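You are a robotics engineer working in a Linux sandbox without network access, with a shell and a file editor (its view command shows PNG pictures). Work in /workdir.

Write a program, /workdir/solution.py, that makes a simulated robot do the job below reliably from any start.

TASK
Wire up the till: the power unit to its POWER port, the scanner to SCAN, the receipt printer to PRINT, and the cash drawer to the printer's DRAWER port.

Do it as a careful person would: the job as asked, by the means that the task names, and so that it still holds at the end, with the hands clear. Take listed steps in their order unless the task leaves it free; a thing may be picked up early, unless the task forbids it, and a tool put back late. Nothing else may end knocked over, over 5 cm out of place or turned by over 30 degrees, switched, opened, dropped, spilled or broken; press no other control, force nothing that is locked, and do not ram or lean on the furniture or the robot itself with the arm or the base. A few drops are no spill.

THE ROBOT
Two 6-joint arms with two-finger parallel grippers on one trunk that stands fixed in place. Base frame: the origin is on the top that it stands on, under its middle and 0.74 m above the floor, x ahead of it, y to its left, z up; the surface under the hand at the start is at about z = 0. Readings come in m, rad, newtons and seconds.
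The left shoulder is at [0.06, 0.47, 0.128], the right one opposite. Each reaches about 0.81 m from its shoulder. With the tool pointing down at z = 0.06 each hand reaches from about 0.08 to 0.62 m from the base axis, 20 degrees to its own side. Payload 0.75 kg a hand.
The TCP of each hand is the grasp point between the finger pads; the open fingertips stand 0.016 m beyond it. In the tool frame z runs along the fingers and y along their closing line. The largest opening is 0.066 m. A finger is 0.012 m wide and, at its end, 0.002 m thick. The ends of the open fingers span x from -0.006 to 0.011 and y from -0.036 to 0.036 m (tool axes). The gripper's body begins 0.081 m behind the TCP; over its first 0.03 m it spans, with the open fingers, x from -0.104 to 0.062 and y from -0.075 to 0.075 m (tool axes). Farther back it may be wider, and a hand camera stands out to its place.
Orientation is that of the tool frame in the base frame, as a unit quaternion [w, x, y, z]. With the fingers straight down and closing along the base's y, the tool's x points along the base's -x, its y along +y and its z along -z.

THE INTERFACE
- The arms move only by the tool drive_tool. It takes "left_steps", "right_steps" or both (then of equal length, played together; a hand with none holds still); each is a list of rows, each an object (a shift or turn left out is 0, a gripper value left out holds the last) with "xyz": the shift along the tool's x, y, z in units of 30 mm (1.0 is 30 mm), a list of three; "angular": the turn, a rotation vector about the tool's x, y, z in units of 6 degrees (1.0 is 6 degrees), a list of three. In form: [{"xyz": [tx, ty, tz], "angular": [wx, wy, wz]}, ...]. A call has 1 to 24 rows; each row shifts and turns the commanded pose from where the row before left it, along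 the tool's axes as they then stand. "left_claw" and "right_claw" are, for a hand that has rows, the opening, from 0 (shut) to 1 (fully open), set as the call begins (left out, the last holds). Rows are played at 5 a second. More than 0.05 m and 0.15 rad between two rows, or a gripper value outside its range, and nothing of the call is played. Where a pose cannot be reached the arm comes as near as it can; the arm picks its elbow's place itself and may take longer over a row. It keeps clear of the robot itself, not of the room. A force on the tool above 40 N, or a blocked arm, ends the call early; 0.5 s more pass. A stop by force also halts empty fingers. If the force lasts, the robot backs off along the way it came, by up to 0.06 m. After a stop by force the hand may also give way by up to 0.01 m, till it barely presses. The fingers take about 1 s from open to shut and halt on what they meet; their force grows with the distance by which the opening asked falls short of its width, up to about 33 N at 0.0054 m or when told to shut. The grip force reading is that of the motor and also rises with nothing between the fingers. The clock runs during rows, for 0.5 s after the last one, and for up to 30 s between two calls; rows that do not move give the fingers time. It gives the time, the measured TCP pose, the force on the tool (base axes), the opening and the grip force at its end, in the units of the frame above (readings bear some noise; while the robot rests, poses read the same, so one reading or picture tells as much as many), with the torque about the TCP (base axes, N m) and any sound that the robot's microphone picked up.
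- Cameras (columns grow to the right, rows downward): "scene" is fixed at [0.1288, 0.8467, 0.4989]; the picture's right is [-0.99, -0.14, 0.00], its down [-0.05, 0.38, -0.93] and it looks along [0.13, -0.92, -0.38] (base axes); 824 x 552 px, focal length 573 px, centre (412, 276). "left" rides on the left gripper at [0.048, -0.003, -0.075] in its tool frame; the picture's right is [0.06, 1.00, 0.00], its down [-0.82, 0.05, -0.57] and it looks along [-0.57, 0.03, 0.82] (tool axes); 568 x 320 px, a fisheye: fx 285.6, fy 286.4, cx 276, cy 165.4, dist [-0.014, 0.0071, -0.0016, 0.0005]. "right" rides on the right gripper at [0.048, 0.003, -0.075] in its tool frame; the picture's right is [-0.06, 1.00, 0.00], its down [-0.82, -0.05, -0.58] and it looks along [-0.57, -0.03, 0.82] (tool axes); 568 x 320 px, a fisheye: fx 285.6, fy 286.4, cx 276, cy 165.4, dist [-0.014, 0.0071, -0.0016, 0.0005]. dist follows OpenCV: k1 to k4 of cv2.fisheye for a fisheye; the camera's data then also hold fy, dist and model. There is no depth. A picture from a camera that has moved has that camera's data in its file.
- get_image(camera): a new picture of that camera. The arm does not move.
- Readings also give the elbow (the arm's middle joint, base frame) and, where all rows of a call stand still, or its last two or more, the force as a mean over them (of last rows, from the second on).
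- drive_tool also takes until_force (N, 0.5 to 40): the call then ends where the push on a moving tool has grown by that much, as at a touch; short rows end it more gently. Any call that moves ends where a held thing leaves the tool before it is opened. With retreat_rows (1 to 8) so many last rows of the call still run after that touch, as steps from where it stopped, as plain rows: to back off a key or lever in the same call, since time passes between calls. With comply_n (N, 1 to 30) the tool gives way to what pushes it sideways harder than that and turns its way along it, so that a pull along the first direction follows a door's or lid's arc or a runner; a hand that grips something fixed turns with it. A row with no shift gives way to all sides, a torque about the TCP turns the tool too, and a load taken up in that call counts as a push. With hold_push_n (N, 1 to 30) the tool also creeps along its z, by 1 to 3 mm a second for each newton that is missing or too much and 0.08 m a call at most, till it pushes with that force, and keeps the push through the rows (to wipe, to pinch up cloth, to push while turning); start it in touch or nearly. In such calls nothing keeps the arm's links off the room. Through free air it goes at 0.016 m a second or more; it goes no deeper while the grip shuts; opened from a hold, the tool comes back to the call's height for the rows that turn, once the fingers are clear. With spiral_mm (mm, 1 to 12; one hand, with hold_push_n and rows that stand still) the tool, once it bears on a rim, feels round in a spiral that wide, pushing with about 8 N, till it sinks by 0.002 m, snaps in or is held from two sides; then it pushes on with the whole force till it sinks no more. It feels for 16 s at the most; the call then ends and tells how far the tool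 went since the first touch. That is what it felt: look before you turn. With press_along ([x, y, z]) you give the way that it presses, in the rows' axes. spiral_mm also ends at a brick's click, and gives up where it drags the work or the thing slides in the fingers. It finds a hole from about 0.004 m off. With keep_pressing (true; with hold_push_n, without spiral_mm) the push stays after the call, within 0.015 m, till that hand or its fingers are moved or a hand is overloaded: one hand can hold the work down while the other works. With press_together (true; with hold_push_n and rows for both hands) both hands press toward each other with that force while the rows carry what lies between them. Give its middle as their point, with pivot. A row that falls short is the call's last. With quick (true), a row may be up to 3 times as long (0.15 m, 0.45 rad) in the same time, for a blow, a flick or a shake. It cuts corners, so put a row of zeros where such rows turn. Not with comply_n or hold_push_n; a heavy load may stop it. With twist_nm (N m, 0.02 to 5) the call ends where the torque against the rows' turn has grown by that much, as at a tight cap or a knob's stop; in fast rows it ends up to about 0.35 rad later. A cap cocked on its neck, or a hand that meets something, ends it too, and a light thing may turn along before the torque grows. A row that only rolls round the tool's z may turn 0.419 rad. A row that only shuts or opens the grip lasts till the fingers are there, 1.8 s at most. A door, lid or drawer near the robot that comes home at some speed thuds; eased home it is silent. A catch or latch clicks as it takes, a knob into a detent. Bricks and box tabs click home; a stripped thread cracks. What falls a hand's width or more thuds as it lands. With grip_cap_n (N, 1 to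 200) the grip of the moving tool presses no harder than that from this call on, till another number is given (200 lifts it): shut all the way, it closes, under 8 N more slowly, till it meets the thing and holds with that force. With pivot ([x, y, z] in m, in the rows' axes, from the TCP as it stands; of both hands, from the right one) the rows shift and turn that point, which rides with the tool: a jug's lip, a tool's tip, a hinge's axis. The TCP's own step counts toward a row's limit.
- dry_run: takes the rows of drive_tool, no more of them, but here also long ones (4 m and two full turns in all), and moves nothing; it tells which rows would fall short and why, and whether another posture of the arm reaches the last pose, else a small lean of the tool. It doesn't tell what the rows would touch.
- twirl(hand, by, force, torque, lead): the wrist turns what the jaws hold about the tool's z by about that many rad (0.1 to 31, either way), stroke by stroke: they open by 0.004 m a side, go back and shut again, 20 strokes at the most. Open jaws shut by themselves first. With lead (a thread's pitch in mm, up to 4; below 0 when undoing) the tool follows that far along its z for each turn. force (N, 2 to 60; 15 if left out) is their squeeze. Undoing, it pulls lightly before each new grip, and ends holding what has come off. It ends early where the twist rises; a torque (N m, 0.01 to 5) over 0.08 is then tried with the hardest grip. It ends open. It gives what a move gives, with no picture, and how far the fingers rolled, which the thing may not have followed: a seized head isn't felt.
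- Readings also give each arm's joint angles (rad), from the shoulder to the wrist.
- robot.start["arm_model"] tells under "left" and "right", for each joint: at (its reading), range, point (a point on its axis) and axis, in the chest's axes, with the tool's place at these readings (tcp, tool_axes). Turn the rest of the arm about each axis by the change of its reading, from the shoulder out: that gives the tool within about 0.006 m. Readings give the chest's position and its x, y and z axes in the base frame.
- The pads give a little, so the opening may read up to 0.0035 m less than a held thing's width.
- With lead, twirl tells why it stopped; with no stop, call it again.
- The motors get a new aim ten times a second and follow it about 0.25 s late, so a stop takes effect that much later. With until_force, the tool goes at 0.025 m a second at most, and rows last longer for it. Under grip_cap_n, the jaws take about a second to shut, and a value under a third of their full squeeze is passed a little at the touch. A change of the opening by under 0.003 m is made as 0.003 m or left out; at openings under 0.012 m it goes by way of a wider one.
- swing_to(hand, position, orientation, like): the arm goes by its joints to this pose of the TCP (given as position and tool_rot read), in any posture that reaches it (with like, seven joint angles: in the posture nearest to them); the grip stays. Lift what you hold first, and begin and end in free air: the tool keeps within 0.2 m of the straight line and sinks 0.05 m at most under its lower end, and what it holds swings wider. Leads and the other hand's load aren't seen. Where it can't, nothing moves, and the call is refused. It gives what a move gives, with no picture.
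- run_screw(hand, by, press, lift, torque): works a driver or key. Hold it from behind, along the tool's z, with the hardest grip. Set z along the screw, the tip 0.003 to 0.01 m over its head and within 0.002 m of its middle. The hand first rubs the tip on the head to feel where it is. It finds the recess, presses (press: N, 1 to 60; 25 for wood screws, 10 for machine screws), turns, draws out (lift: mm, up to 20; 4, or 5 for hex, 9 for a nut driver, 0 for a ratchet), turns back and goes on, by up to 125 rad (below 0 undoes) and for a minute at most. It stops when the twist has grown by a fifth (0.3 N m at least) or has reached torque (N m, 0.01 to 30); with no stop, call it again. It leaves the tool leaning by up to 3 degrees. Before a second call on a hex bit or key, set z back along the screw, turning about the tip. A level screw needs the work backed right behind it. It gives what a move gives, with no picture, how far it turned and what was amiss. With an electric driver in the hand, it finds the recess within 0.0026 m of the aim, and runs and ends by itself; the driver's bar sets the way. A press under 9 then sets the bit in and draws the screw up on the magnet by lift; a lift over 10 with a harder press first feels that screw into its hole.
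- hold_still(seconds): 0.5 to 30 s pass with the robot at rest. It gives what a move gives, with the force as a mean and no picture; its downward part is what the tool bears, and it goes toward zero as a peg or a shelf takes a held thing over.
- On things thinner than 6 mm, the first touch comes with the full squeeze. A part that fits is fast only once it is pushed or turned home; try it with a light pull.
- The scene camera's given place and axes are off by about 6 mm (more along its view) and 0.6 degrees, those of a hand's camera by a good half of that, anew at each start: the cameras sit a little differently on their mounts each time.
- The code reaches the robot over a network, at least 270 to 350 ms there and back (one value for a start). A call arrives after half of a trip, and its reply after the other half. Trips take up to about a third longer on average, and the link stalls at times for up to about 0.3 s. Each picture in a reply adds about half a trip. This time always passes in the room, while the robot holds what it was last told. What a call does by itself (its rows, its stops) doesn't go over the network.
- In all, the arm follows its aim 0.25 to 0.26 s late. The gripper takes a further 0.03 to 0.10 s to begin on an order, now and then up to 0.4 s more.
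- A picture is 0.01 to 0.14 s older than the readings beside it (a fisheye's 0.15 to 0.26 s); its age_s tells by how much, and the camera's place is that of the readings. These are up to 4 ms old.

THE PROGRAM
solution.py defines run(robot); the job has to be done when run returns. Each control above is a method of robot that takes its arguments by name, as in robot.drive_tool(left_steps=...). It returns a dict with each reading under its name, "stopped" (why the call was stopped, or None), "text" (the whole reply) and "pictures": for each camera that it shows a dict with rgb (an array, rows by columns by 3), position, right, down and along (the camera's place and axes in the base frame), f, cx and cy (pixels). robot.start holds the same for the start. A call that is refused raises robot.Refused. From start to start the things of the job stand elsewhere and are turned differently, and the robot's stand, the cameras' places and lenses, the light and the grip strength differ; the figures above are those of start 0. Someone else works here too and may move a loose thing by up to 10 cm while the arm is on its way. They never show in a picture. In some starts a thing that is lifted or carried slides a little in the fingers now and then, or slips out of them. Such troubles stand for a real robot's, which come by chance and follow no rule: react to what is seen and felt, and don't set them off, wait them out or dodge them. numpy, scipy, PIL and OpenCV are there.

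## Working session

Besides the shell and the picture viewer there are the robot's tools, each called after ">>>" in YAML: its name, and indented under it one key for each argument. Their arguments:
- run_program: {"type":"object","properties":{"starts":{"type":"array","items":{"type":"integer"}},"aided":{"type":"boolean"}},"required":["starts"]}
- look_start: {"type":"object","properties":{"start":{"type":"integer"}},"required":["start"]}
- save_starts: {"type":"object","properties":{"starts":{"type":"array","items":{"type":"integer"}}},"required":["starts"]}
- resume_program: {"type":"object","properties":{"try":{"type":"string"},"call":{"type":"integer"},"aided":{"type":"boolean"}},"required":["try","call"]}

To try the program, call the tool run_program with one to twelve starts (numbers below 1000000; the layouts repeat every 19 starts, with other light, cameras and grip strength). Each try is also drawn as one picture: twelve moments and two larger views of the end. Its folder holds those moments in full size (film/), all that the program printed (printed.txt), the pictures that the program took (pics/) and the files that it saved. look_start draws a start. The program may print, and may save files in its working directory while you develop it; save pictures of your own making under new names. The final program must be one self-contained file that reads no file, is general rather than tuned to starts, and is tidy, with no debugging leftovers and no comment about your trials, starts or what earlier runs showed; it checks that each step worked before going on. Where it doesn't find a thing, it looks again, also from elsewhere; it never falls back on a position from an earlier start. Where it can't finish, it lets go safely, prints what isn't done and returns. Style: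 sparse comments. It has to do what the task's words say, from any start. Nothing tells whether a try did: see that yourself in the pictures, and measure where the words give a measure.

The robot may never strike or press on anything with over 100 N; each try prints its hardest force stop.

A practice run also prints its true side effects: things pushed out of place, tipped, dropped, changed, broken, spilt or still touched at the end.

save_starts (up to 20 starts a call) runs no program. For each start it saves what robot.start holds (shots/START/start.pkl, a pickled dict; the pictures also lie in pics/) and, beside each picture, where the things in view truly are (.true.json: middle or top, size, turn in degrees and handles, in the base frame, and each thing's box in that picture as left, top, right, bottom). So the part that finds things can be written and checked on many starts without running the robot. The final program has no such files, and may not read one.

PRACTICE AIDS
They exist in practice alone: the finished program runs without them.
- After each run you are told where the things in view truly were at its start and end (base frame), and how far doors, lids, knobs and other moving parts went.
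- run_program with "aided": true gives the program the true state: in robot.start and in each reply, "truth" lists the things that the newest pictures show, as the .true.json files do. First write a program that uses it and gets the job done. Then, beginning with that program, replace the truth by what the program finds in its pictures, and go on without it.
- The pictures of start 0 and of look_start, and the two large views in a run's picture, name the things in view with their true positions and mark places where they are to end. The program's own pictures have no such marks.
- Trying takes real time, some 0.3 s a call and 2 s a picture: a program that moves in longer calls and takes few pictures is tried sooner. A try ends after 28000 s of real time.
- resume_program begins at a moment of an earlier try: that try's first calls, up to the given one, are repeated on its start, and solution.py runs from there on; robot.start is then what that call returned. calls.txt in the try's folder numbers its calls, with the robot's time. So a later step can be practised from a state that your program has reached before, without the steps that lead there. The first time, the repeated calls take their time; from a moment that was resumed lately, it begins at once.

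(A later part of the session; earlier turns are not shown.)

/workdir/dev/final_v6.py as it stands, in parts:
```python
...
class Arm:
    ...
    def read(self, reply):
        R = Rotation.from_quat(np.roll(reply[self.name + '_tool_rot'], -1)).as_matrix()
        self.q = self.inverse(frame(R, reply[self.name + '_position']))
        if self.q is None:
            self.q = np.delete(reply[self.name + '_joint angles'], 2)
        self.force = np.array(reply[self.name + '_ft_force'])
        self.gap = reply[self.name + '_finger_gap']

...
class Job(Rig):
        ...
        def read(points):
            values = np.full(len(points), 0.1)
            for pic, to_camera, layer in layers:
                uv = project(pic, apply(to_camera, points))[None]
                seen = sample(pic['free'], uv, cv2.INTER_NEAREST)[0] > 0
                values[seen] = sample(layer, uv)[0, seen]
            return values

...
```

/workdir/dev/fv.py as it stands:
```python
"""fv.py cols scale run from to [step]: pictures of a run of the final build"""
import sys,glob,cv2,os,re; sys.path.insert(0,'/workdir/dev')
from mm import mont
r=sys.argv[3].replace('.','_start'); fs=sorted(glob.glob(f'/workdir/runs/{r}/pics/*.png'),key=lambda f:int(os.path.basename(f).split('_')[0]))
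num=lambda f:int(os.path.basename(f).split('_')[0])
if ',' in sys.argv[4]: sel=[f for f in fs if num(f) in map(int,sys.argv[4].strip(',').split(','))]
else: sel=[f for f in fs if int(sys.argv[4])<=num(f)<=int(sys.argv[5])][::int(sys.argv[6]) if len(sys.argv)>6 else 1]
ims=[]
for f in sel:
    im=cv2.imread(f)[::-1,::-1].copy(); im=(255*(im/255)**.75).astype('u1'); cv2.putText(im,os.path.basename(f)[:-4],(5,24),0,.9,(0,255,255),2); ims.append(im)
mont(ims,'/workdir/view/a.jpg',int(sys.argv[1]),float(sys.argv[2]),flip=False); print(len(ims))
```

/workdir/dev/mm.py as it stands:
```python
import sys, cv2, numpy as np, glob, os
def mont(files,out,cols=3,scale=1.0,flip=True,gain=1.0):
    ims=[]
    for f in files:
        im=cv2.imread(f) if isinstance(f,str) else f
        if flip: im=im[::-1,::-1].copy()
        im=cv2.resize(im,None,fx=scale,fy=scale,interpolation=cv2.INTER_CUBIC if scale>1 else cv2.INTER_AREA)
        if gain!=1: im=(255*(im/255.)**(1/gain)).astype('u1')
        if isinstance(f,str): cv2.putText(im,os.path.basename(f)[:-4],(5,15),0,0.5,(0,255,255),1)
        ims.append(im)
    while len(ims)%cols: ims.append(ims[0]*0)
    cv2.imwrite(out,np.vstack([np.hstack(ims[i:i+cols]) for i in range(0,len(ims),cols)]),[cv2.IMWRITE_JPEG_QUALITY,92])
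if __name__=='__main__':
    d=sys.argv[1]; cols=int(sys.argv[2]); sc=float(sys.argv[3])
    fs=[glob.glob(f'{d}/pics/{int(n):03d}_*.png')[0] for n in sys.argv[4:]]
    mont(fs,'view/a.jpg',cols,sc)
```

```bash
cd /workdir/dev; python3 fv.py 3 0.9 070.419 416,429,526,503,524,522
```

```text
6
```

View /workdir/view/a.jpg

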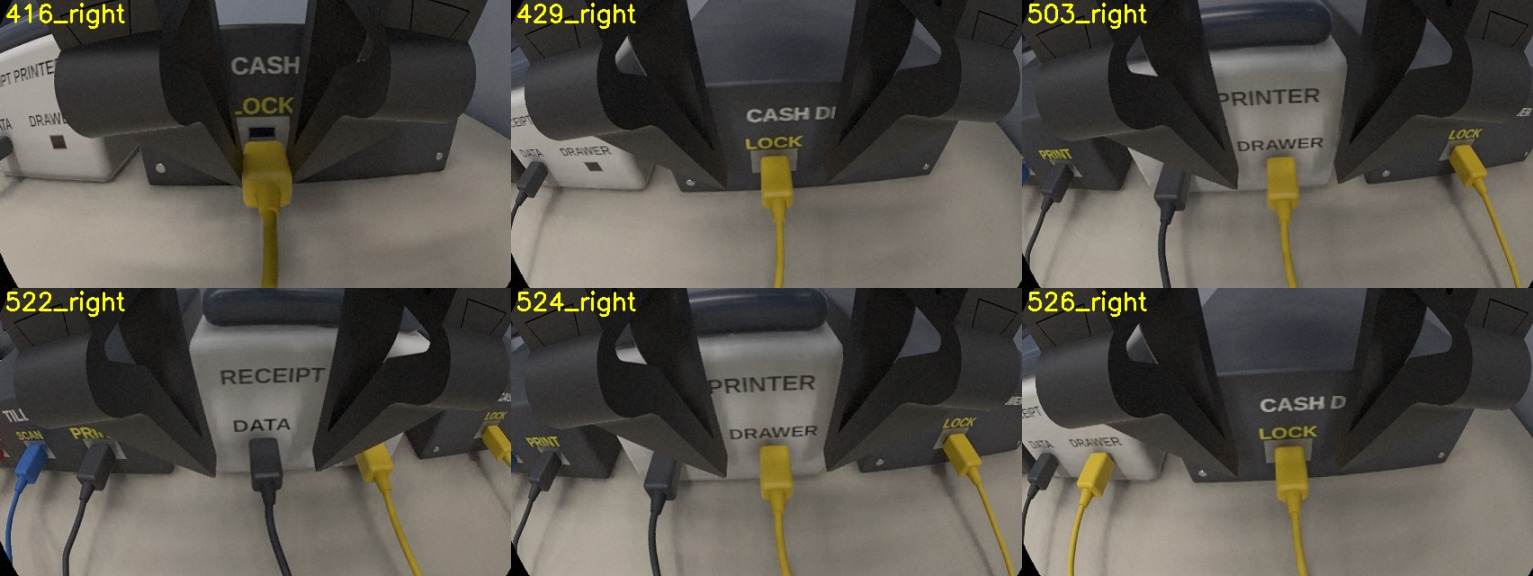

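```bash
cd /workdir; sed -n 366,381p runs/070_start419/calls.txt | tr '\n' ';'; echo; sed -n 237,296p runs/070_start421/calls.txt | awk '{printf "%s:%.1f%s ", $1, $2-p, ($4=="drive_tool"?"":substr($4,1,3)); p=$2}'; echo; awk -F'[][]' '$2>=405 && $2<=425' runs/035_start180/notes.txt | cut -c1-110; grep -E "home|port" runs/035_start180/notes.txt | tail -16 | cut -c1-90; cat > solution.py <<'EOF'
def run(robot):
    t = robot.start['text']
    print([l for l in t.split('\n') if not l.startswith(('left', 'chest', 'right_joint', 'right_elbow', 'right joints'))])
EOF
```

```text
366 701.4 s get_image;367 703.4 s drive_tool;368 703.7 s get_image;369 705.6 s drive_tool;370 708.3 s drive_tool;371 709.8 s drive_tool;372 711.2 s drive_tool;373 712.7 s drive_tool;374 714.2 s drive_tool;375 717.3 s drive_tool;376 718.8 s drive_tool;377 720.4 s drive_tool;378 722.3 s drive_tool;379 724.0 s drive_tool;380 724.4 s get_image;381 726.9 s drive_tool;
237:408.5get 238:1.0dry 239:0.3dry 240:0.3dry 241:0.3dry 242:0.4dry 243:0.3dry 244:0.4dry 245:0.3dry 246:0.3dry 247:0.4dry 248:0.3dry 249:0.3dry 250:0.3dry 251:0.4dry 252:0.3dry 253:0.4dry 254:0.3dry 255:0.4dry 256:0.6dry 257:0.3dry 258:0.3dry 259:0.4dry 260:0.3dry 261:0.3dry 262:0.4dry 263:0.3dry 264:0.4dry 265:0.3dry 266:0.3dry 267:0.3dry 268:0.4dry 269:0.3dry 270:0.4dry 271:0.3dry 272:0.4dry 273:0.3dry 274:0.4dry 275:0.3dry 276:0.3dry 277:0.4dry 278:0.3dry 279:0.4dry 280:0.3dry 281:2.0 282:1.7 283:1.6 284:1.4 285:1.6 286:2.3 287:1.4 288:1.8 289:2.4 290:1.8 291:1.8 292:1.9 293:1.2 294:3.7 295:1.4 296:0.3get 
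[405] tip [-0.1 -1.1 -0.8 -1.6 -1.6 -3.2]
[406] tip [-1.2 -0.3  0.8 -1.6 -1.8 -3.3]
[407] press 0 [3.7 0.3 1.4] [-3.  -4.7  0.3] False
[408] press 6 [5.5 0.1 0.8] [-7.6 -3.8 -0.2] False
[409] press 11 [7.2 0.3 0.5] [-13.   -3.5  -0.1] False
[410] press 16 [7.5 0.3 0.5] [-19.3  -1.4   0.3] False
[411] press 20 [9.1 0.2 0.6] [-23.8   2.2   2.7] False
[412] press 24 [9.6 0.2 0.6] [-26.7  -1.3   0.5] False
[413] press 28 [10.8  0.1  0.8] [-24.1   2.9   0.7] False
[414] press 28 [12.3  0.3  1.2] [-23.    0.   -4.5] False
[415] press 28 [13.5  0.   0.5] [-24.7   1.   -0.5] False
[416] stop 36 [14.5  0.3  0.6] False
[420] port PRINTER
[420] home False [-1.5 -0.6 -0.4 -0.4 22.5 32.7] 1
[422] options [(19.0, 'l', [0.19, 0.011], 106, 'DRAWER'), (8.6, 'r', [0.19, 0.011], 106, 'DRAWER'), (19.2, 'l'
[587] port SCANNER
[587] home False [-0.2  0.4 -0.4 -0.7 11.7 -9.1] 0.9104
[589] port POWER
[589] home False [-1.3 -0.1 -0.2 -0.8 10.   4.3] 1
[591] port SCAN
[591] home False [-0.2  0.1 -0.2 -0.4 11.1  7. ] 0.9403
[596] port PRINT
[596] home False [-0.3  0.3 -0.2 -0.1  7.8 -5.4] 0.6567
[598] port PRINTER
[598] home False [-2.5 -2.   0.1 -1.  16.9 61.1] 0.697
[615] port PRINTER
[615] home False [-0.8 -1.1 -0.2 -3.  11.2 30.5] 0.8636
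[617] port DRAWER
[617] home False [ -0.    0.2  -0.5  -5.   18.4 -21.4] 1
[619] port LOCK
[619] home False [ -2.    0.9  -0.3   0.3  20.8 -31.9] 1
```

>>> resume_program:
  try: "070_start419"
  call: 375

```text
start 419: the program ran to its end; ended at 717 s after 0 calls; force stops 0; side effects: wj yellow lead b is still touched; picture: runs/071_start419/film.png
truly, at the start (base frame, m): red lead middle [0.331, 0.063, 0.003]; red plug middle [0.344, 0.287, 0.008], turned -3.0 degrees; red plug middle [0.318, -0.161, 0.008], turned 177.0 degrees; yellow lead middle [0.322, -0.25, 0.003]; yellow plug middle [0.339, -0.025, 0.008], turned -4.0 degrees; yellow plug middle [0.304, -0.475, 0.008], turned 176.0 degrees; blue lead middle [0.202, 0.151, 0.003]; blue plug middle [0.259, 0.368, 0.008], turned -15.0 degrees; blue plug middle [0.145, -0.066, 0.008], turned 165.0 degrees; black lead middle [0.204, -0.109, 0.003]; black plug middle [0.171, 0.113, 0.008], turned 10.0 degrees; black plug middle [0.236, -0.331, 0.008], turned -172.0 degrees
truly, at the end (base frame, m): red lead middle [0.264, 0.259, 0.013]; red plug middle [0.367, 0.385, 0.032], turned -90.0 degrees; red plug middle [0.367, 0.145, 0.032], turned -90.0 degrees; yellow lead middle [0.273, -0.175, 0.009]; yellow plug middle [0.36, 0.006, 0.008], turned -41.0 degrees; yellow plug middle [0.367, -0.3, 0.033], turned -90.0 degrees; blue lead middle [0.275, 0.138, 0.021]; blue plug middle [0.367, 0.27, 0.032], turned -89.0 degrees; blue plug middle [0.367, 0.075, 0.032], turned -89.0 degrees; black lead middle [0.251, -0.046, 0.015]; black plug middle [0.367, 0.005, 0.032], turned -91.0 degrees; black plug middle [0.366, -0.102, 0.033], turned -91.0 degrees; front fence middle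 [0.338, 0.594, 0.029], turned 0.0 degrees; price ticket middle [0.213, 0.66, 0.03], turned -90.0 degrees; price ticket middle [0.263, 0.66, 0.03], turned -90.0 degrees; lane divider middle [0.368, 0.642, 0.038], turned -90.0 degrees
['time: 717.3', 'right_position: [0.3567, -0.2889, 0.0482]', 'right_tool_rot: [0.281, -0.032, 0.959, 0.011]', 'right_ft_force: [-10.7, 3.0, -6.6]', 'right_moment: [-0.04, 0.28, 0.02]', 'right_finger_gap: 0.0159', 'right_finger_force: 33.0', 'heard: snap']
```

>>> resume_program:
  try: "070_start421"
  call: 290

```text
start 421: the program ran to its end; ended at 442 s after 0 calls; force stops 1, the hardest at 42 N; side effects: wj red lead is still touched; wj blue lead is still touched; picture: runs/072_start421/film.png
truly, at the start (base frame, m): red lead middle [0.236, 0.061, 0.003]; red plug middle [0.255, 0.284, 0.008], turned -5.0 degrees; red plug middle [0.216, -0.163, 0.008], turned 175.0 degrees; yellow lead middle [0.154, -0.087, 0.003]; yellow plug middle [0.163, 0.139, 0.008], turned -2.0 degrees; yellow plug middle [0.145, -0.312, 0.008], turned 178.0 degrees; blue lead middle [0.111, 0.109, 0.003]; blue plug middle [0.153, 0.329, 0.008], turned -12.0 degrees; blue plug middle [0.082, -0.112, 0.008], turned 174.0 degrees; black lead middle [0.043, -0.118, 0.003]; black plug middle [0.075, 0.104, 0.008], turned -8.0 degrees; black plug middle [0.012, -0.34, 0.008], turned 172.0 degrees
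truly, at the end (base frame, m): red lead middle [0.169, 0.234, 0.017]; red plug middle [0.266, 0.383, 0.032], turned -83.0 degrees; red plug middle [0.267, 0.145, 0.032], turned -90.0 degrees; yellow lead middle [0.154, -0.087, 0.003]; yellow plug middle [0.163, 0.139, 0.008], turned -2.0 degrees; yellow plug middle [0.145, -0.312, 0.008], turned 178.0 degrees; blue lead middle [0.14, 0.168, 0.014]; blue plug middle [0.166, 0.355, 0.023], turned -12.0 degrees; blue plug middle [0.267, 0.075, 0.032], turned -90.0 degrees; black lead middle [0.043, -0.118, 0.003]; black plug middle [0.075, 0.104, 0.008], turned -8.0 degrees; black plug middle [0.012, -0.34, 0.008], turned 172.0 degrees; front fence middle [0.238, 0.594, 0.029], turned 0.0 degrees; fittings block middle [0.238, 0.642, 0.01], turned -90.0 degrees; lane divider middle [0.268, 0.642, 0.038], turned -90.0 degrees; price ticket middle [0.163, 0.66, 0.03], turned -90.0 degrees
['time: 441.9', 'right_position: [0.3025, -0.4599, 0.2208]', 'right_tool_rot: [0.0, 0.014, 0.999, -0.04]', 'right_ft_force: [-0.4, 0.0, -0.9]', 'right_moment: [0.0, 0.0, 0.02]', 'right_finger_gap: 0.0659', 'right_finger_force: 0.0', 'stops so far: 1, the hardest at 42 N', 'stopped in row 5 (left hand): the force on the tool passed its limit at 42 N (the readings are from after the stop); the commanded pose is now the measured one']
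```

```bash
cd /workdir && cp dev/final_v6.py solution.py && cmp dev/final_v6.py solution.py && wc -l solution.py && python3 -c "import ast;ast.parse(open('solution.py').read());print('ok')" && grep -n "open(\|pickle\|\.json\|truth\|imwrite\|\.save" solution.py | head; sed -n 1,40p solution.py
```

```text
1713 solution.py
ok
"""Wires up the till with two arms, guided by the hand cameras. Lengths in m unless marked."""
import functools
import itertools

import cv2
import numpy as np
from numpy.linalg import inv, norm
from scipy.spatial.transform import Rotation

# ---------------------------------------------------------------- geometry


def rot(axis, angle):
    c, s = np.cos(angle), np.sin(angle)
    i, j = (axis + 1) % 3, (axis + 2) % 3
    R = np.eye(3)
    R[i, i], R[i, j], R[j, i], R[j, j] = c, -s, s, c
    return R


def frame(R=np.eye(3), p=(0, 0, 0)):
    M = np.eye(4)
    M[:3, :3], M[:3, 3] = R, p
    return M


def shift(x=0.0, y=0.0, z=0.0):
    return frame(p=(x, y, z))


def apply(M, points):
    return np.asarray(points, float) @ M[:3, :3].T + M[:3, 3]


def from_vector(v):
    return frame(cv2.Rodrigues(np.array(v[3:6], float))[0], v[:3])


def to_vector(M):
    return np.r_[M[:3, 3], Rotation.from_matrix(M[:3, :3]).as_rotvec()]
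```

```bash
cd /workdir && ls; ls -d */ | head -30; grep -n "#" solution.py | head -80
```

```text
dev
pics
runs
shots
solution.py
src
src_before_handover
start0
view
dev/
pics/
runs/
shots/
src/
src_before_handover/
start0/
view/
10:# ---------------------------------------------------------------- geometry
58:# ---------------------------------------------------------------- pictures
83:# ---------------------------------------------------------------- the devices' faces
84:# Row frame: origin at the SCAN port, x into the devices, y to the left, z up.
113:# In mm: place along the row, hole (height 0: round), dark housing, labels (text, y, z, width).
281:# ---------------------------------------------------------------- plugs
282:# Plug frame: origin in the middle of the body, x towards the tip, z up.
422:    # The front edge can merge with the hole or a dark housing behind it.
560:# ---------------------------------------------------------------- the arms
565:# A joint at rest in free air is never farther than this from its aim.
570:# Outline of the hand in tool axes (mm); the fingers' y is counted from their inner face.
693:# ---------------------------------------------------------------- moving and looking
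694:# What stands on the counter, in the row frame (mm): x from, x to, y from, y to, height.
702:# Views of the faces for learning an arm's errors: row x and y, height, yaw, tilt, lean.
874:        # The aim is reckoned by adding up rows, which drifts.
969:# ---------------------------------------------------------------- the job
974:# A plug whose best grasp costs more than this is first pulled free by its cable.
976:# Kinds of grasps: the places along the plug, the tilts and the skews, each best first.
996:# The tool of a hand that takes a plug over, in the plug's frame.
1038:    # ---- finding
1047:        # The robot's own parts and the shadow of a coloured plug can look like a black plug.
1153:    # ---- planning
1213:                # The plug may tip a little in the fingers.
1246:    # ---- handling
1372:        # The shoulder gives way, and the arm counts as blocked if it lags by more.
1613:            # A lead that is pushed rather than pulled can roll its other plug over, or shove it deeper into a loop.
```

>>> run_program:
  starts: [431,432,433,434,435,436,437,438,439,440,441,442]

```text
start 431: the program ran to its end; ended at 658 s after 368 calls; force stops 0; side effects: none; picture: runs/073_start431/film.png
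truly, at the start (base frame, m): red lead middle [0.326, 0.162, 0.004]; red plug middle [0.35, 0.386, 0.008], turned -8.0 degrees; red plug middle [0.3, -0.061, 0.011], turned 171.0 degrees; yellow lead middle [0.264, -0.127, 0.004]; yellow plug middle [0.305, 0.095, 0.008], turned -15.0 degrees; yellow plug middle [0.251, -0.352, 0.008], turned -179.0 degrees; blue lead middle [0.283, 0.094, 0.003]; blue plug middle [0.257, 0.316, 0.008], turned 7.0 degrees; blue plug middle [0.312, -0.128, 0.008], turned -174.0 degrees; black lead middle [0.269, -0.159, 0.004]; black plug middle [0.245, 0.064, 0.008], turned 6.0 degrees; black plug middle [0.301, -0.38, 0.008], turned -173.0 degrees
truly, at the end (base frame, m): red lead middle [0.264, 0.252, 0.014]; red plug middle [0.366, 0.385, 0.032], turned -89.0 degrees; red plug middle [0.367, 0.145, 0.032], turned -90.0 degrees; yellow lead middle [0.25, -0.235, 0.015]; yellow plug middle [0.369, -0.168, 0.033], turned -90.0 degrees; yellow plug middle [0.369, -0.3, 0.032], turned -89.0 degrees; blue lead middle [0.257, 0.163, 0.012]; blue plug middle [0.367, 0.27, 0.032], turned -90.0 degrees; blue plug middle [0.367, 0.075, 0.032], turned -90.0 degrees; black lead middle [0.251, -0.053, 0.015]; black plug middle [0.367, 0.005, 0.032], turned -91.0 degrees; black plug middle [0.367, -0.102, 0.032], turned -90.0 degrees; fittings block middle [0.338, 0.642, 0.01], turned -90.0 degrees
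All four leads are plugged in.

start 432: the program ran to its end; ended at 862 s after 469 calls; force stops 0; side effects: none; picture: runs/073_start432/film.png
truly, at the start (base frame, m): red lead middle [0.314, 0.228, 0.003]; red plug middle [0.313, 0.452, 0.008], turned -1.0 degrees; red plug middle [0.308, 0.003, 0.008], turned 173.0 degrees; yellow lead middle [0.247, -0.18, 0.003]; yellow plug middle [0.251, 0.046, 0.008], turned -1.0 degrees; yellow plug middle [0.243, -0.406, 0.008], turned 179.0 degrees; blue lead middle [0.305, 0.102, 0.003]; blue plug middle [0.265, 0.323, 0.008], turned 10.0 degrees; blue plug middle [0.348, -0.118, 0.008], turned -169.0 degrees; black lead middle [0.119, -0.025, 0.003]; black plug middle [0.145, 0.197, 0.008], turned -7.0 degrees; black plug middle [0.092, -0.248, 0.008], turned 173.0 degrees
truly, at the end (base frame, m): red lead middle [0.292, 0.239, 0.02]; red plug middle [0.367, 0.385, 0.032], turned -90.0 degrees; red plug middle [0.367, 0.145, 0.032], turned -89.0 degrees; yellow lead middle [0.251, -0.244, 0.016]; yellow plug middle [0.369, -0.168, 0.032], turned -90.0 degrees; yellow plug middle [0.369, -0.3, 0.032], turned -90.0 degrees; blue lead middle [0.266, 0.15, 0.014]; blue plug middle [0.367, 0.271, 0.032], turned -91.0 degrees; blue plug middle [0.367, 0.075, 0.032], turned -89.0 degrees; black lead middle [0.252, -0.055, 0.014]; black plug middle [0.367, 0.006, 0.032], turned -91.0 degrees; black plug middle [0.367, -0.102, 0.032], turned -89.0 degrees
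Setback: the fingers did not get down
All four leads are plugged in.

start 433: the program ran to its end; ended at 783 s after 425 calls; force stops 0; side effects: none; picture: runs/073_start433/film.png
truly, at the start (base frame, m): red lead middle [0.329, 0.056, 0.003]; red plug middle [0.308, 0.279, 0.008], turned 5.0 degrees; red plug middle [0.349, -0.167, 0.008], turned -175.0 degrees; yellow lead middle [0.291, -0.181, 0.003]; yellow plug middle [0.26, 0.043, 0.008], turned 9.0 degrees; yellow plug middle [0.322, -0.405, 0.008], turned -172.0 degrees; blue lead middle [0.249, 0.041, 0.003]; blue plug middle [0.27, 0.263, 0.008], turned -5.0 degrees; blue plug middle [0.232, -0.183, 0.008], turned 175.0 degrees; black lead middle [0.292, -0.069, 0.003]; black plug middle [0.241, 0.148, 0.008], turned 21.0 degrees; black plug middle [0.324, -0.291, 0.008], turned -172.0 degrees
truly, at the end (base frame, m): red lead middle [0.263, 0.259, 0.014]; red plug middle [0.367, 0.385, 0.032], turned -90.0 degrees; red plug middle [0.367, 0.145, 0.032], turned -90.0 degrees; yellow lead middle [0.252, -0.25, 0.016]; yellow plug middle [0.369, -0.168, 0.032], turned -90.0 degrees; yellow plug middle [0.369, -0.3, 0.032], turned -90.0 degrees; blue lead middle [0.267, 0.142, 0.014]; blue plug middle [0.367, 0.27, 0.032], turned -90.0 degrees; blue plug middle [0.367, 0.075, 0.032], turned -90.0 degrees; black lead middle [0.26, -0.049, 0.016]; black plug middle [0.366, 0.006, 0.032], turned -94.0 degrees; black plug middle [0.367, -0.103, 0.032], turned -89.0 degrees
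Setback: the fingers did not get down
All four leads are plugged in.

start 434: the program ran to its end; ended at 733 s after 406 calls; force stops 0; side effects: none; picture: runs/073_start434/film.png
truly, at the start (base frame, m): red lead middle [0.315, 0.228, 0.003]; red plug middle [0.278, 0.449, 0.008], turned 10.0 degrees; red plug middle [0.353, 0.007, 0.008], turned -170.0 degrees; yellow lead middle [0.271, -0.097, 0.003]; yellow plug middle [0.286, 0.128, 0.008], turned -4.0 degrees; yellow plug middle [0.256, -0.323, 0.008], turned 176.0 degrees; blue lead middle [0.256, 0.001, 0.003]; blue plug middle [0.276, 0.224, 0.008], turned -5.0 degrees; blue plug middle [0.238, -0.222, 0.008], turned 175.0 degrees; black lead middle [0.152, -0.057, 0.003]; black plug middle [0.136, 0.166, 0.008], turned 4.0 degrees; black plug middle [0.167, -0.281, 0.008], turned -176.0 degrees
truly, at the end (base frame, m): red lead middle [0.263, 0.258, 0.015]; red plug middle [0.367, 0.385, 0.032], turned -90.0 degrees; red plug middle [0.367, 0.145, 0.032], turned -89.0 degrees; yellow lead middle [0.251, -0.242, 0.015]; yellow plug middle [0.369, -0.168, 0.032], turned -90.0 degrees; yellow plug middle [0.368, -0.3, 0.032], turned -90.0 degrees; blue lead middle [0.256, 0.166, 0.015]; blue plug middle [0.367, 0.27, 0.032], turned -90.0 degrees; blue plug middle [0.367, 0.075, 0.032], turned -90.0 degrees; black lead middle [0.251, -0.053, 0.015]; black plug middle [0.367, 0.005, 0.032], turned -90.0 degrees; black plug middle [0.367, -0.102, 0.032], turned -90.0 degrees; front fence middle [0.338, 0.594, 0.029], turned 0.0 degrees; price ticket middle [0.213, 0.66, 0.03], turned -90.0 degrees; price ticket middle [0.263, 0.66, 0.03], turned -90.0 degrees; lane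 divider middle [0.368, 0.642, 0.038], turned -90.0 degrees
Setback: the fingers do not hold the plug alone and squarely
All four leads are plugged in.

start 435: the program ran to its end; ended at 638 s after 360 calls; force stops 0; side effects: none; picture: runs/073_start435/film.png
truly, at the start (base frame, m): red lead middle [0.32, 0.128, 0.003]; red plug middle [0.31, 0.352, 0.008], turned 3.0 degrees; red plug middle [0.33, -0.096, 0.008], turned -177.0 degrees; yellow lead middle [0.311, -0.261, 0.003]; yellow plug middle [0.264, -0.04, 0.008], turned 12.0 degrees; yellow plug middle [0.357, -0.482, 0.008], turned -168.0 degrees; blue lead middle [0.194, 0.093, 0.003]; blue plug middle [0.166, 0.315, 0.008], turned 7.0 degrees; blue plug middle [0.223, -0.129, 0.008], turned -173.0 degrees; black lead middle [0.191, -0.075, 0.003]; black plug middle [0.163, 0.147, 0.008], turned 7.0 degrees; black plug middle [0.22, -0.297, 0.008], turned -173.0 degrees
truly, at the end (base frame, m): red lead middle [0.263, 0.261, 0.014]; red plug middle [0.367, 0.385, 0.032], turned -90.0 degrees; red plug middle [0.366, 0.145, 0.032], turned -90.0 degrees; yellow lead middle [0.251, -0.238, 0.015]; yellow plug middle [0.369, -0.168, 0.032], turned -90.0 degrees; yellow plug middle [0.369, -0.3, 0.033], turned -90.0 degrees; blue lead middle [0.255, 0.171, 0.015]; blue plug middle [0.367, 0.27, 0.032], turned -90.0 degrees; blue plug middle [0.367, 0.075, 0.033], turned -90.0 degrees; black lead middle [0.251, -0.05, 0.015]; black plug middle [0.367, 0.005, 0.032], turned -91.0 degrees; black plug middle [0.367, -0.102, 0.032], turned -90.0 degrees; front fence middle [0.338, 0.594, 0.029], turned 0.0 degrees; price ticket middle [0.213, 0.66, 0.03], turned -90.0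 degrees; price ticket middle [0.263, 0.66, 0.03], turned -90.0 degrees; lane divider middle [0.368, 0.642, 0.038], turned -90.0 degrees
All four leads are plugged in.

start 436: the program ran to its end; ended at 829 s after 470 calls; force stops 0; side effects: none; picture: runs/073_start436/film.png
truly, at the start (base frame, m): red lead middle [0.306, 0.09, 0.004]; red plug middle [0.287, 0.311, 0.008], turned -6.0 degrees; red plug middle [0.354, -0.129, 0.008], turned -176.0 degrees; yellow lead middle [0.361, -0.259, 0.003]; yellow plug middle [0.358, -0.033, 0.008], turned 1.0 degrees; yellow plug middle [0.364, -0.485, 0.008], turned -179.0 degrees; blue lead middle [0.324, 0.097, 0.003]; blue plug middle [0.347, 0.317, 0.008], turned 0.0 degrees; blue plug middle [0.31, -0.124, 0.008], turned -171.0 degrees; black lead middle [0.321, -0.13, 0.004]; black plug middle [0.346, 0.093, 0.008], turned -6.0 degrees; black plug middle [0.295, -0.353, 0.008], turned 172.0 degrees
truly, at the end (base frame, m): red lead middle [0.263, 0.256, 0.015]; red plug middle [0.367, 0.385, 0.032], turned -90.0 degrees; red plug middle [0.367, 0.145, 0.032], turned -90.0 degrees; yellow lead middle [0.251, -0.244, 0.015]; yellow plug middle [0.369, -0.168, 0.033], turned -90.0 degrees; yellow plug middle [0.369, -0.3, 0.032], turned -89.0 degrees; blue lead middle [0.256, 0.164, 0.015]; blue plug middle [0.367, 0.27, 0.032], turned -90.0 degrees; blue plug middle [0.366, 0.074, 0.033], turned -86.0 degrees; black lead middle [0.252, -0.053, 0.014]; black plug middle [0.367, 0.006, 0.032], turned -92.0 degrees; black plug middle [0.367, -0.102, 0.032], turned -89.0 degrees
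Setback: the fingers did not get down
All four leads are plugged in.

start 437: the program ran to its end; ended at 684 s after 388 calls; force stops 0; side effects: none; picture: runs/073_start437/film.png
truly, at the start (base frame, m): red lead middle [0.338, 0.09, 0.003]; red plug middle [0.338, 0.315, 0.008], turned 0.0 degrees; red plug middle [0.332, -0.134, 0.008], turned 176.0 degrees; yellow lead middle [0.334, -0.257, 0.003]; yellow plug middle [0.35, -0.033, 0.008], turned 3.0 degrees; yellow plug middle [0.309, -0.481, 0.008], turned 175.0 degrees; blue lead middle [0.259, -0.041, 0.003]; blue plug middle [0.224, 0.18, 0.008], turned 9.0 degrees; blue plug middle [0.295, -0.262, 0.008], turned -171.0 degrees; black lead middle [0.178, -0.15, 0.003]; black plug middle [0.15, 0.072, 0.008], turned 7.0 degrees; black plug middle [0.206, -0.372, 0.008], turned -173.0 degrees
truly, at the end (base frame, m): red lead middle [0.263, 0.26, 0.015]; red plug middle [0.367, 0.385, 0.032], turned -90.0 degrees; red plug middle [0.367, 0.145, 0.032], turned -90.0 degrees; yellow lead middle [0.25, -0.244, 0.017]; yellow plug middle [0.369, -0.168, 0.033], turned -90.0 degrees; yellow plug middle [0.369, -0.3, 0.032], turned -90.0 degrees; blue lead middle [0.255, 0.171, 0.015]; blue plug middle [0.367, 0.27, 0.032], turned -90.0 degrees; blue plug middle [0.367, 0.075, 0.033], turned -90.0 degrees; black lead middle [0.251, -0.051, 0.014]; black plug middle [0.367, 0.006, 0.032], turned -91.0 degrees; black plug middle [0.367, -0.102, 0.032], turned -90.0 degrees; front fence middle [0.338, 0.594, 0.029], turned 0.0 degrees; lane divider middle [0.368, 0.642, 0.038], turned -90.0 degrees; fittings block middle [0.338, 0.642, 0.01], turned -90.0 degrees; lane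 divider middle [0.368, 0.69, 0.038], turned -90.0 degrees
All four leads are plugged in.

start 438: the program ran to its end; ended at 708 s after 402 calls; force stops 0; side effects: none; picture: runs/073_start438/film.png
truly, at the start (base frame, m): red lead middle [0.331, 0.063, 0.003]; red plug middle [0.344, 0.287, 0.008], turned -3.0 degrees; red plug middle [0.318, -0.161, 0.008], turned 177.0 degrees; yellow lead middle [0.322, -0.25, 0.003]; yellow plug middle [0.339, -0.025, 0.008], turned -4.0 degrees; yellow plug middle [0.304, -0.475, 0.008], turned 176.0 degrees; blue lead middle [0.202, 0.151, 0.003]; blue plug middle [0.259, 0.368, 0.008], turned -15.0 degrees; blue plug middle [0.145, -0.066, 0.008], turned 165.0 degrees; black lead middle [0.204, -0.109, 0.003]; black plug middle [0.171, 0.113, 0.008], turned 10.0 degrees; black plug middle [0.236, -0.331, 0.008], turned -172.0 degrees
truly, at the end (base frame, m): red lead middle [0.265, 0.262, 0.013]; red plug middle [0.367, 0.385, 0.032], turned -90.0 degrees; red plug middle [0.367, 0.145, 0.032], turned -90.0 degrees; yellow lead middle [0.251, -0.234, 0.015]; yellow plug middle [0.369, -0.168, 0.033], turned -90.0 degrees; yellow plug middle [0.369, -0.3, 0.032], turned -90.0 degrees; blue lead middle [0.269, 0.146, 0.019]; blue plug middle [0.367, 0.27, 0.032], turned -90.0 degrees; blue plug middle [0.367, 0.075, 0.032], turned -90.0 degrees; black lead middle [0.266, -0.088, 0.015]; black plug middle [0.367, 0.005, 0.032], turned -91.0 degrees; black plug middle [0.367, -0.103, 0.032], turned -89.0 degrees
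All four leads are plugged in.

start 439: the program ran to its end; ended at 656 s after 365 calls; force stops 0; side effects: none; picture: runs/073_start439/film.png
truly, at the start (base frame, m): red lead middle [0.335, 0.221, 0.003]; red plug middle [0.347, 0.445, 0.008], turned -3.0 degrees; red plug middle [0.324, -0.003, 0.008], turned 177.0 degrees; yellow lead middle [0.252, -0.061, 0.003]; yellow plug middle [0.276, 0.164, 0.008], turned -4.0 degrees; yellow plug middle [0.23, -0.286, 0.008], turned 174.0 degrees; blue lead middle [0.221, 0.104, 0.003]; blue plug middle [0.216, 0.328, 0.008], turned 2.0 degrees; blue plug middle [0.226, -0.12, 0.008], turned -180.0 degrees; black lead middle [0.3, -0.129, 0.004]; black plug middle [0.229, 0.081, 0.009], turned 30.0 degrees; black plug middle [0.34, -0.348, 0.008], turned -169.0 degrees
truly, at the end (base frame, m): red lead middle [0.264, 0.271, 0.013]; red plug middle [0.367, 0.385, 0.032], turned -90.0 degrees; red plug middle [0.367, 0.145, 0.033], turned -89.0 degrees; yellow lead middle [0.25, -0.236, 0.014]; yellow plug middle [0.368, -0.168, 0.032], turned -90.0 degrees; yellow plug middle [0.369, -0.3, 0.032], turned -90.0 degrees; blue lead middle [0.255, 0.17, 0.014]; blue plug middle [0.367, 0.27, 0.032], turned -90.0 degrees; blue plug middle [0.367, 0.075, 0.032], turned -90.0 degrees; black lead middle [0.251, -0.052, 0.015]; black plug middle [0.366, 0.006, 0.032], turned -92.0 degrees; black plug middle [0.367, -0.102, 0.032], turned -89.0 degrees; fittings block middle [0.338, 0.642, 0.01], turned -90.0 degrees
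All four leads are plugged in.

start 440: the program ran to its end; ended at 1437 s after 844 calls; force stops 1, the hardest at 44 N; side effects: none; picture: runs/073_start440/film.png
truly, at the start (base frame, m): red lead middle [0.236, 0.061, 0.003]; red plug middle [0.255, 0.284, 0.008], turned -5.0 degrees; red plug middle [0.216, -0.163, 0.008], turned 175.0 degrees; yellow lead middle [0.154, -0.087, 0.003]; yellow plug middle [0.163, 0.139, 0.008], turned -2.0 degrees; yellow plug middle [0.145, -0.312, 0.008], turned 178.0 degrees; blue lead middle [0.111, 0.109, 0.003]; blue plug middle [0.153, 0.329, 0.008], turned -12.0 degrees; blue plug middle [0.082, -0.112, 0.008], turned 174.0 degrees; black lead middle [0.043, -0.118, 0.003]; black plug middle [0.075, 0.104, 0.008], turned -8.0 degrees; black plug middle [0.012, -0.34, 0.008], turned 172.0 degrees
truly, at the end (base frame, m): red lead middle [0.163, 0.259, 0.014]; red plug middle [0.267, 0.385, 0.032], turned -90.0 degrees; red plug middle [0.267, 0.145, 0.032], turned -90.0 degrees; yellow lead middle [0.152, -0.219, 0.015]; yellow plug middle [0.269, -0.168, 0.032], turned -91.0 degrees; yellow plug middle [0.269, -0.3, 0.032], turned -90.0 degrees; blue lead middle [0.156, 0.17, 0.016]; blue plug middle [0.267, 0.27, 0.032], turned -89.0 degrees; blue plug middle [0.267, 0.075, 0.032], turned -89.0 degrees; black lead middle [0.166, -0.076, 0.025]; black plug middle [0.266, 0.005, 0.033], turned 90.0 degrees; black plug middle [0.266, -0.103, 0.032], turned -87.0 degrees; front fence middle [0.238, 0.594, 0.029], turned 0.0 degrees; lane divider middle [0.268, 0.642, 0.038], turned -90.0 degrees; fittings block middle [0.238, 0.642, 0.01], turned -90.0 degrees; price ticket middle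 [0.163, 0.66, 0.03], turned -90.0 degrees
Setback: the fingers do not hold the plug alone and squarely
Setback: stopped in row 7 (right hand): the force on the tool passed its limit at 44 N (the readings are from after the stop); the commanded pose is now the measured one
Setback: no plug is home in PRINT
All four leads are plugged in.

start 441: the program ran to its end; ended at 730 s after 406 calls; force stops 0; side effects: none; picture: runs/073_start441/film.png
truly, at the start (base frame, m): red lead middle [0.335, 0.177, 0.003]; red plug middle [0.333, 0.402, 0.008], turned 0.0 degrees; red plug middle [0.336, -0.047, 0.008], turned -180.0 degrees; yellow lead middle [0.259, -0.18, 0.003]; yellow plug middle [0.271, 0.045, 0.008], turned -3.0 degrees; yellow plug middle [0.246, -0.406, 0.008], turned 177.0 degrees; blue lead middle [0.305, -0.038, 0.003]; blue plug middle [0.272, 0.183, 0.008], turned 9.0 degrees; blue plug middle [0.339, -0.26, 0.008], turned -171.0 degrees; black lead middle [0.119, -0.025, 0.003]; black plug middle [0.161, 0.195, 0.008], turned -11.0 degrees; black plug middle [0.076, -0.245, 0.008], turned 169.0 degrees
truly, at the end (base frame, m): red lead middle [0.265, 0.216, 0.014]; red plug middle [0.367, 0.335, 0.032], turned -91.0 degrees; red plug middle [0.367, 0.095, 0.032], turned -90.0 degrees; yellow lead middle [0.251, -0.292, 0.015]; yellow plug middle [0.369, -0.218, 0.032], turned -90.0 degrees; yellow plug middle [0.368, -0.35, 0.032], turned -91.0 degrees; blue lead middle [0.254, 0.118, 0.015]; blue plug middle [0.366, 0.22, 0.032], turned -89.0 degrees; blue plug middle [0.367, 0.025, 0.032], turned -90.0 degrees; black lead middle [0.251, -0.102, 0.014]; black plug middle [0.367, -0.045, 0.032], turned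 -90.0 degrees; black plug middle [0.367, -0.152, 0.032], turned -90.0 degrees; front fence middle [0.338, 0.544, 0.029], turned 0.0 degrees; price ticket middle [0.213, 0.61, 0.03], turned -90.0 degrees; price ticket middle [0.263, 0.61, 0.03], turned -90.0 degrees; lane divider middle [0.368, 0.592, 0.038], turned -90.0 degrees
Setback: the fingers did not get down
All four leads are plugged in.

start 442: the program ran to its end; ended at 628 s after 357 calls; force stops 0; side effects: none; picture: runs/073_start442/film.png
truly, at the start (base frame, m): red lead middle [0.3, 0.099, 0.003]; red plug middle [0.276, 0.322, 0.008], turned 6.0 degrees; red plug middle [0.324, -0.124, 0.008], turned -174.0 degrees; yellow lead middle [0.178, -0.158, 0.004]; yellow plug middle [0.128, 0.062, 0.008], turned 9.0 degrees; yellow plug middle [0.237, -0.376, 0.008], turned -166.0 degrees; blue lead middle [0.228, 0.016, 0.003]; blue plug middle [0.248, 0.239, 0.008], turned -5.0 degrees; blue plug middle [0.21, -0.207, 0.008], turned 175.0 degrees; black lead middle [0.18, -0.043, 0.003]; black plug middle [0.191, 0.178, 0.008], turned 2.0 degrees; black plug middle [0.169, -0.261, 0.008], turned -168.0 degrees
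truly, at the end (base frame, m): red lead middle [0.262, 0.259, 0.014]; red plug middle [0.366, 0.385, 0.032], turned -90.0 degrees; red plug middle [0.367, 0.145, 0.032], turned -90.0 degrees; yellow lead middle [0.251, -0.234, 0.015]; yellow plug middle [0.369, -0.168, 0.032], turned -90.0 degrees; yellow plug middle [0.369, -0.3, 0.032], turned -90.0 degrees; blue lead middle [0.255, 0.171, 0.015]; blue plug middle [0.367, 0.27, 0.032], turned -90.0 degrees; blue plug middle [0.367, 0.075, 0.032], turned -90.0 degrees; black lead middle [0.266, -0.087, 0.016]; black plug middle [0.367, 0.005, 0.032], turned -90.0 degrees; black plug middle [0.367, -0.103, 0.032], turned -89.0 degrees; front fence middle [0.338, 0.594, 0.029], turned 0.0 degrees; price ticket middle [0.213, 0.66, 0.03], turned -90.0 degrees; price ticket middle [0.263, 0.66, 0.03], turned -90.0 degrees; lane divider middle [0.368, 0.642, 0.038], turned -90.0 degrees
All four leads are plugged in.
```

View /workdir/runs/073_start440/film.png

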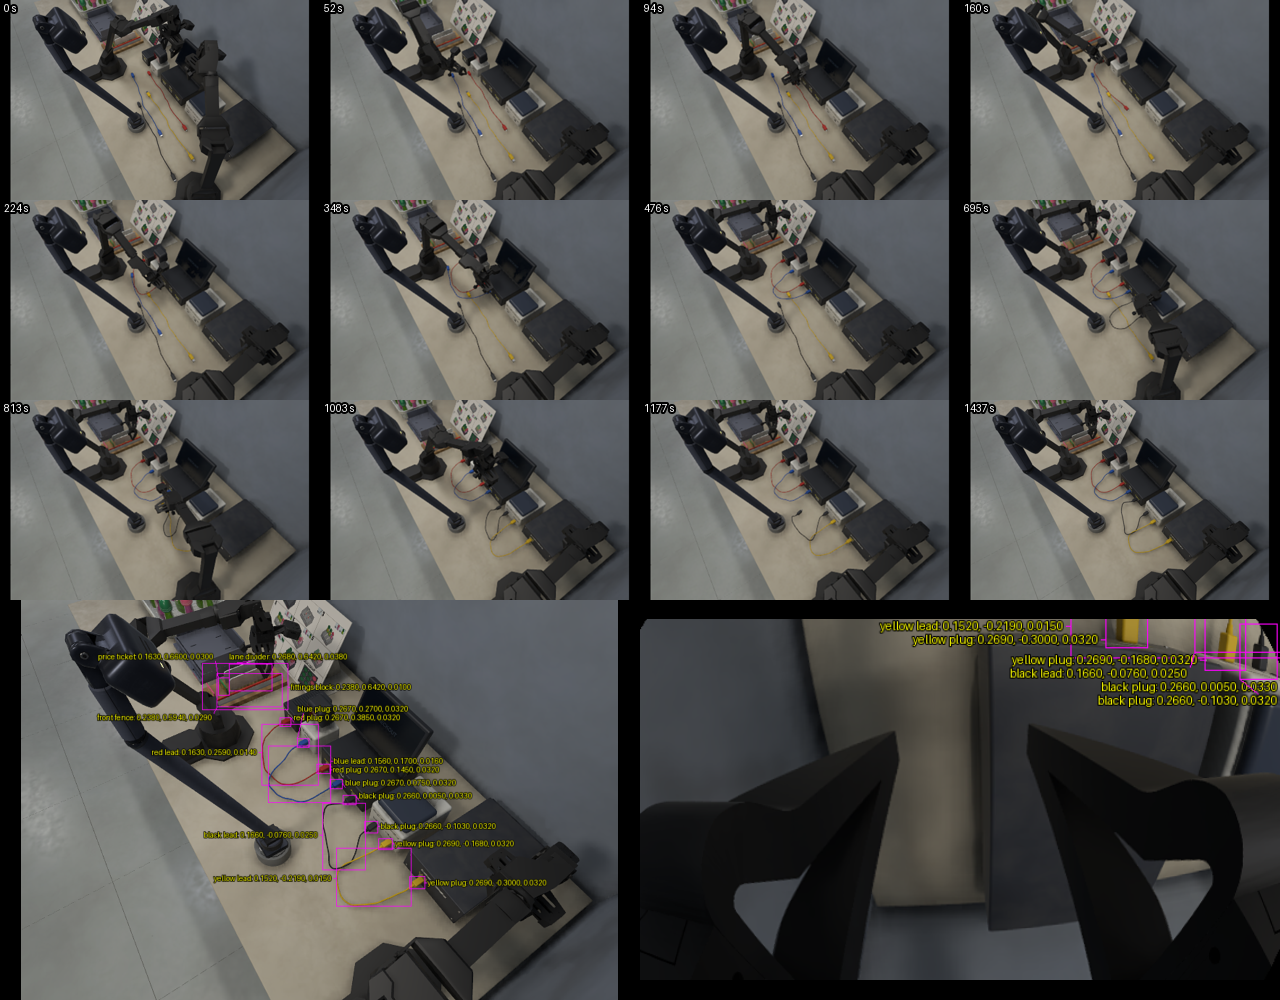

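```bash
cd /workdir/runs/073_start440 && ls && cat printed.txt | cut -c1-300 && grep -n -i "snap\|click\|thud\|stopped" calls.txt | cut -c1-260 && ls pics | wc -l && ls pics | tail -30
```

```text
calls.txt
film
film.png
pics
printed.txt
solution.py
Setback: the fingers do not hold the plug alone and squarely
Setback: stopped in row 7 (right hand): the force on the tool passed its limit at 44 N (the readings are from after the stop); the commanded pose is now the measured one
Setback: no plug is home in PRINT
All four leads are plugged in.
350
816_left.json
816_left.png
829_right.json
829_right.png
840_right.json
840_right.png
845_right.json
845_right.png
847_right.json
847_right.png
849_right.json
849_right.png
864_right.json
864_right.png
873_left.json
873_left.png
878_left.json
878_left.png
882_left.json
882_left.png
886_left.json
886_left.png
893_right.json
893_right.png
897_right.json
897_right.png
901_right.json
901_right.png
904_right.json
904_right.png
```

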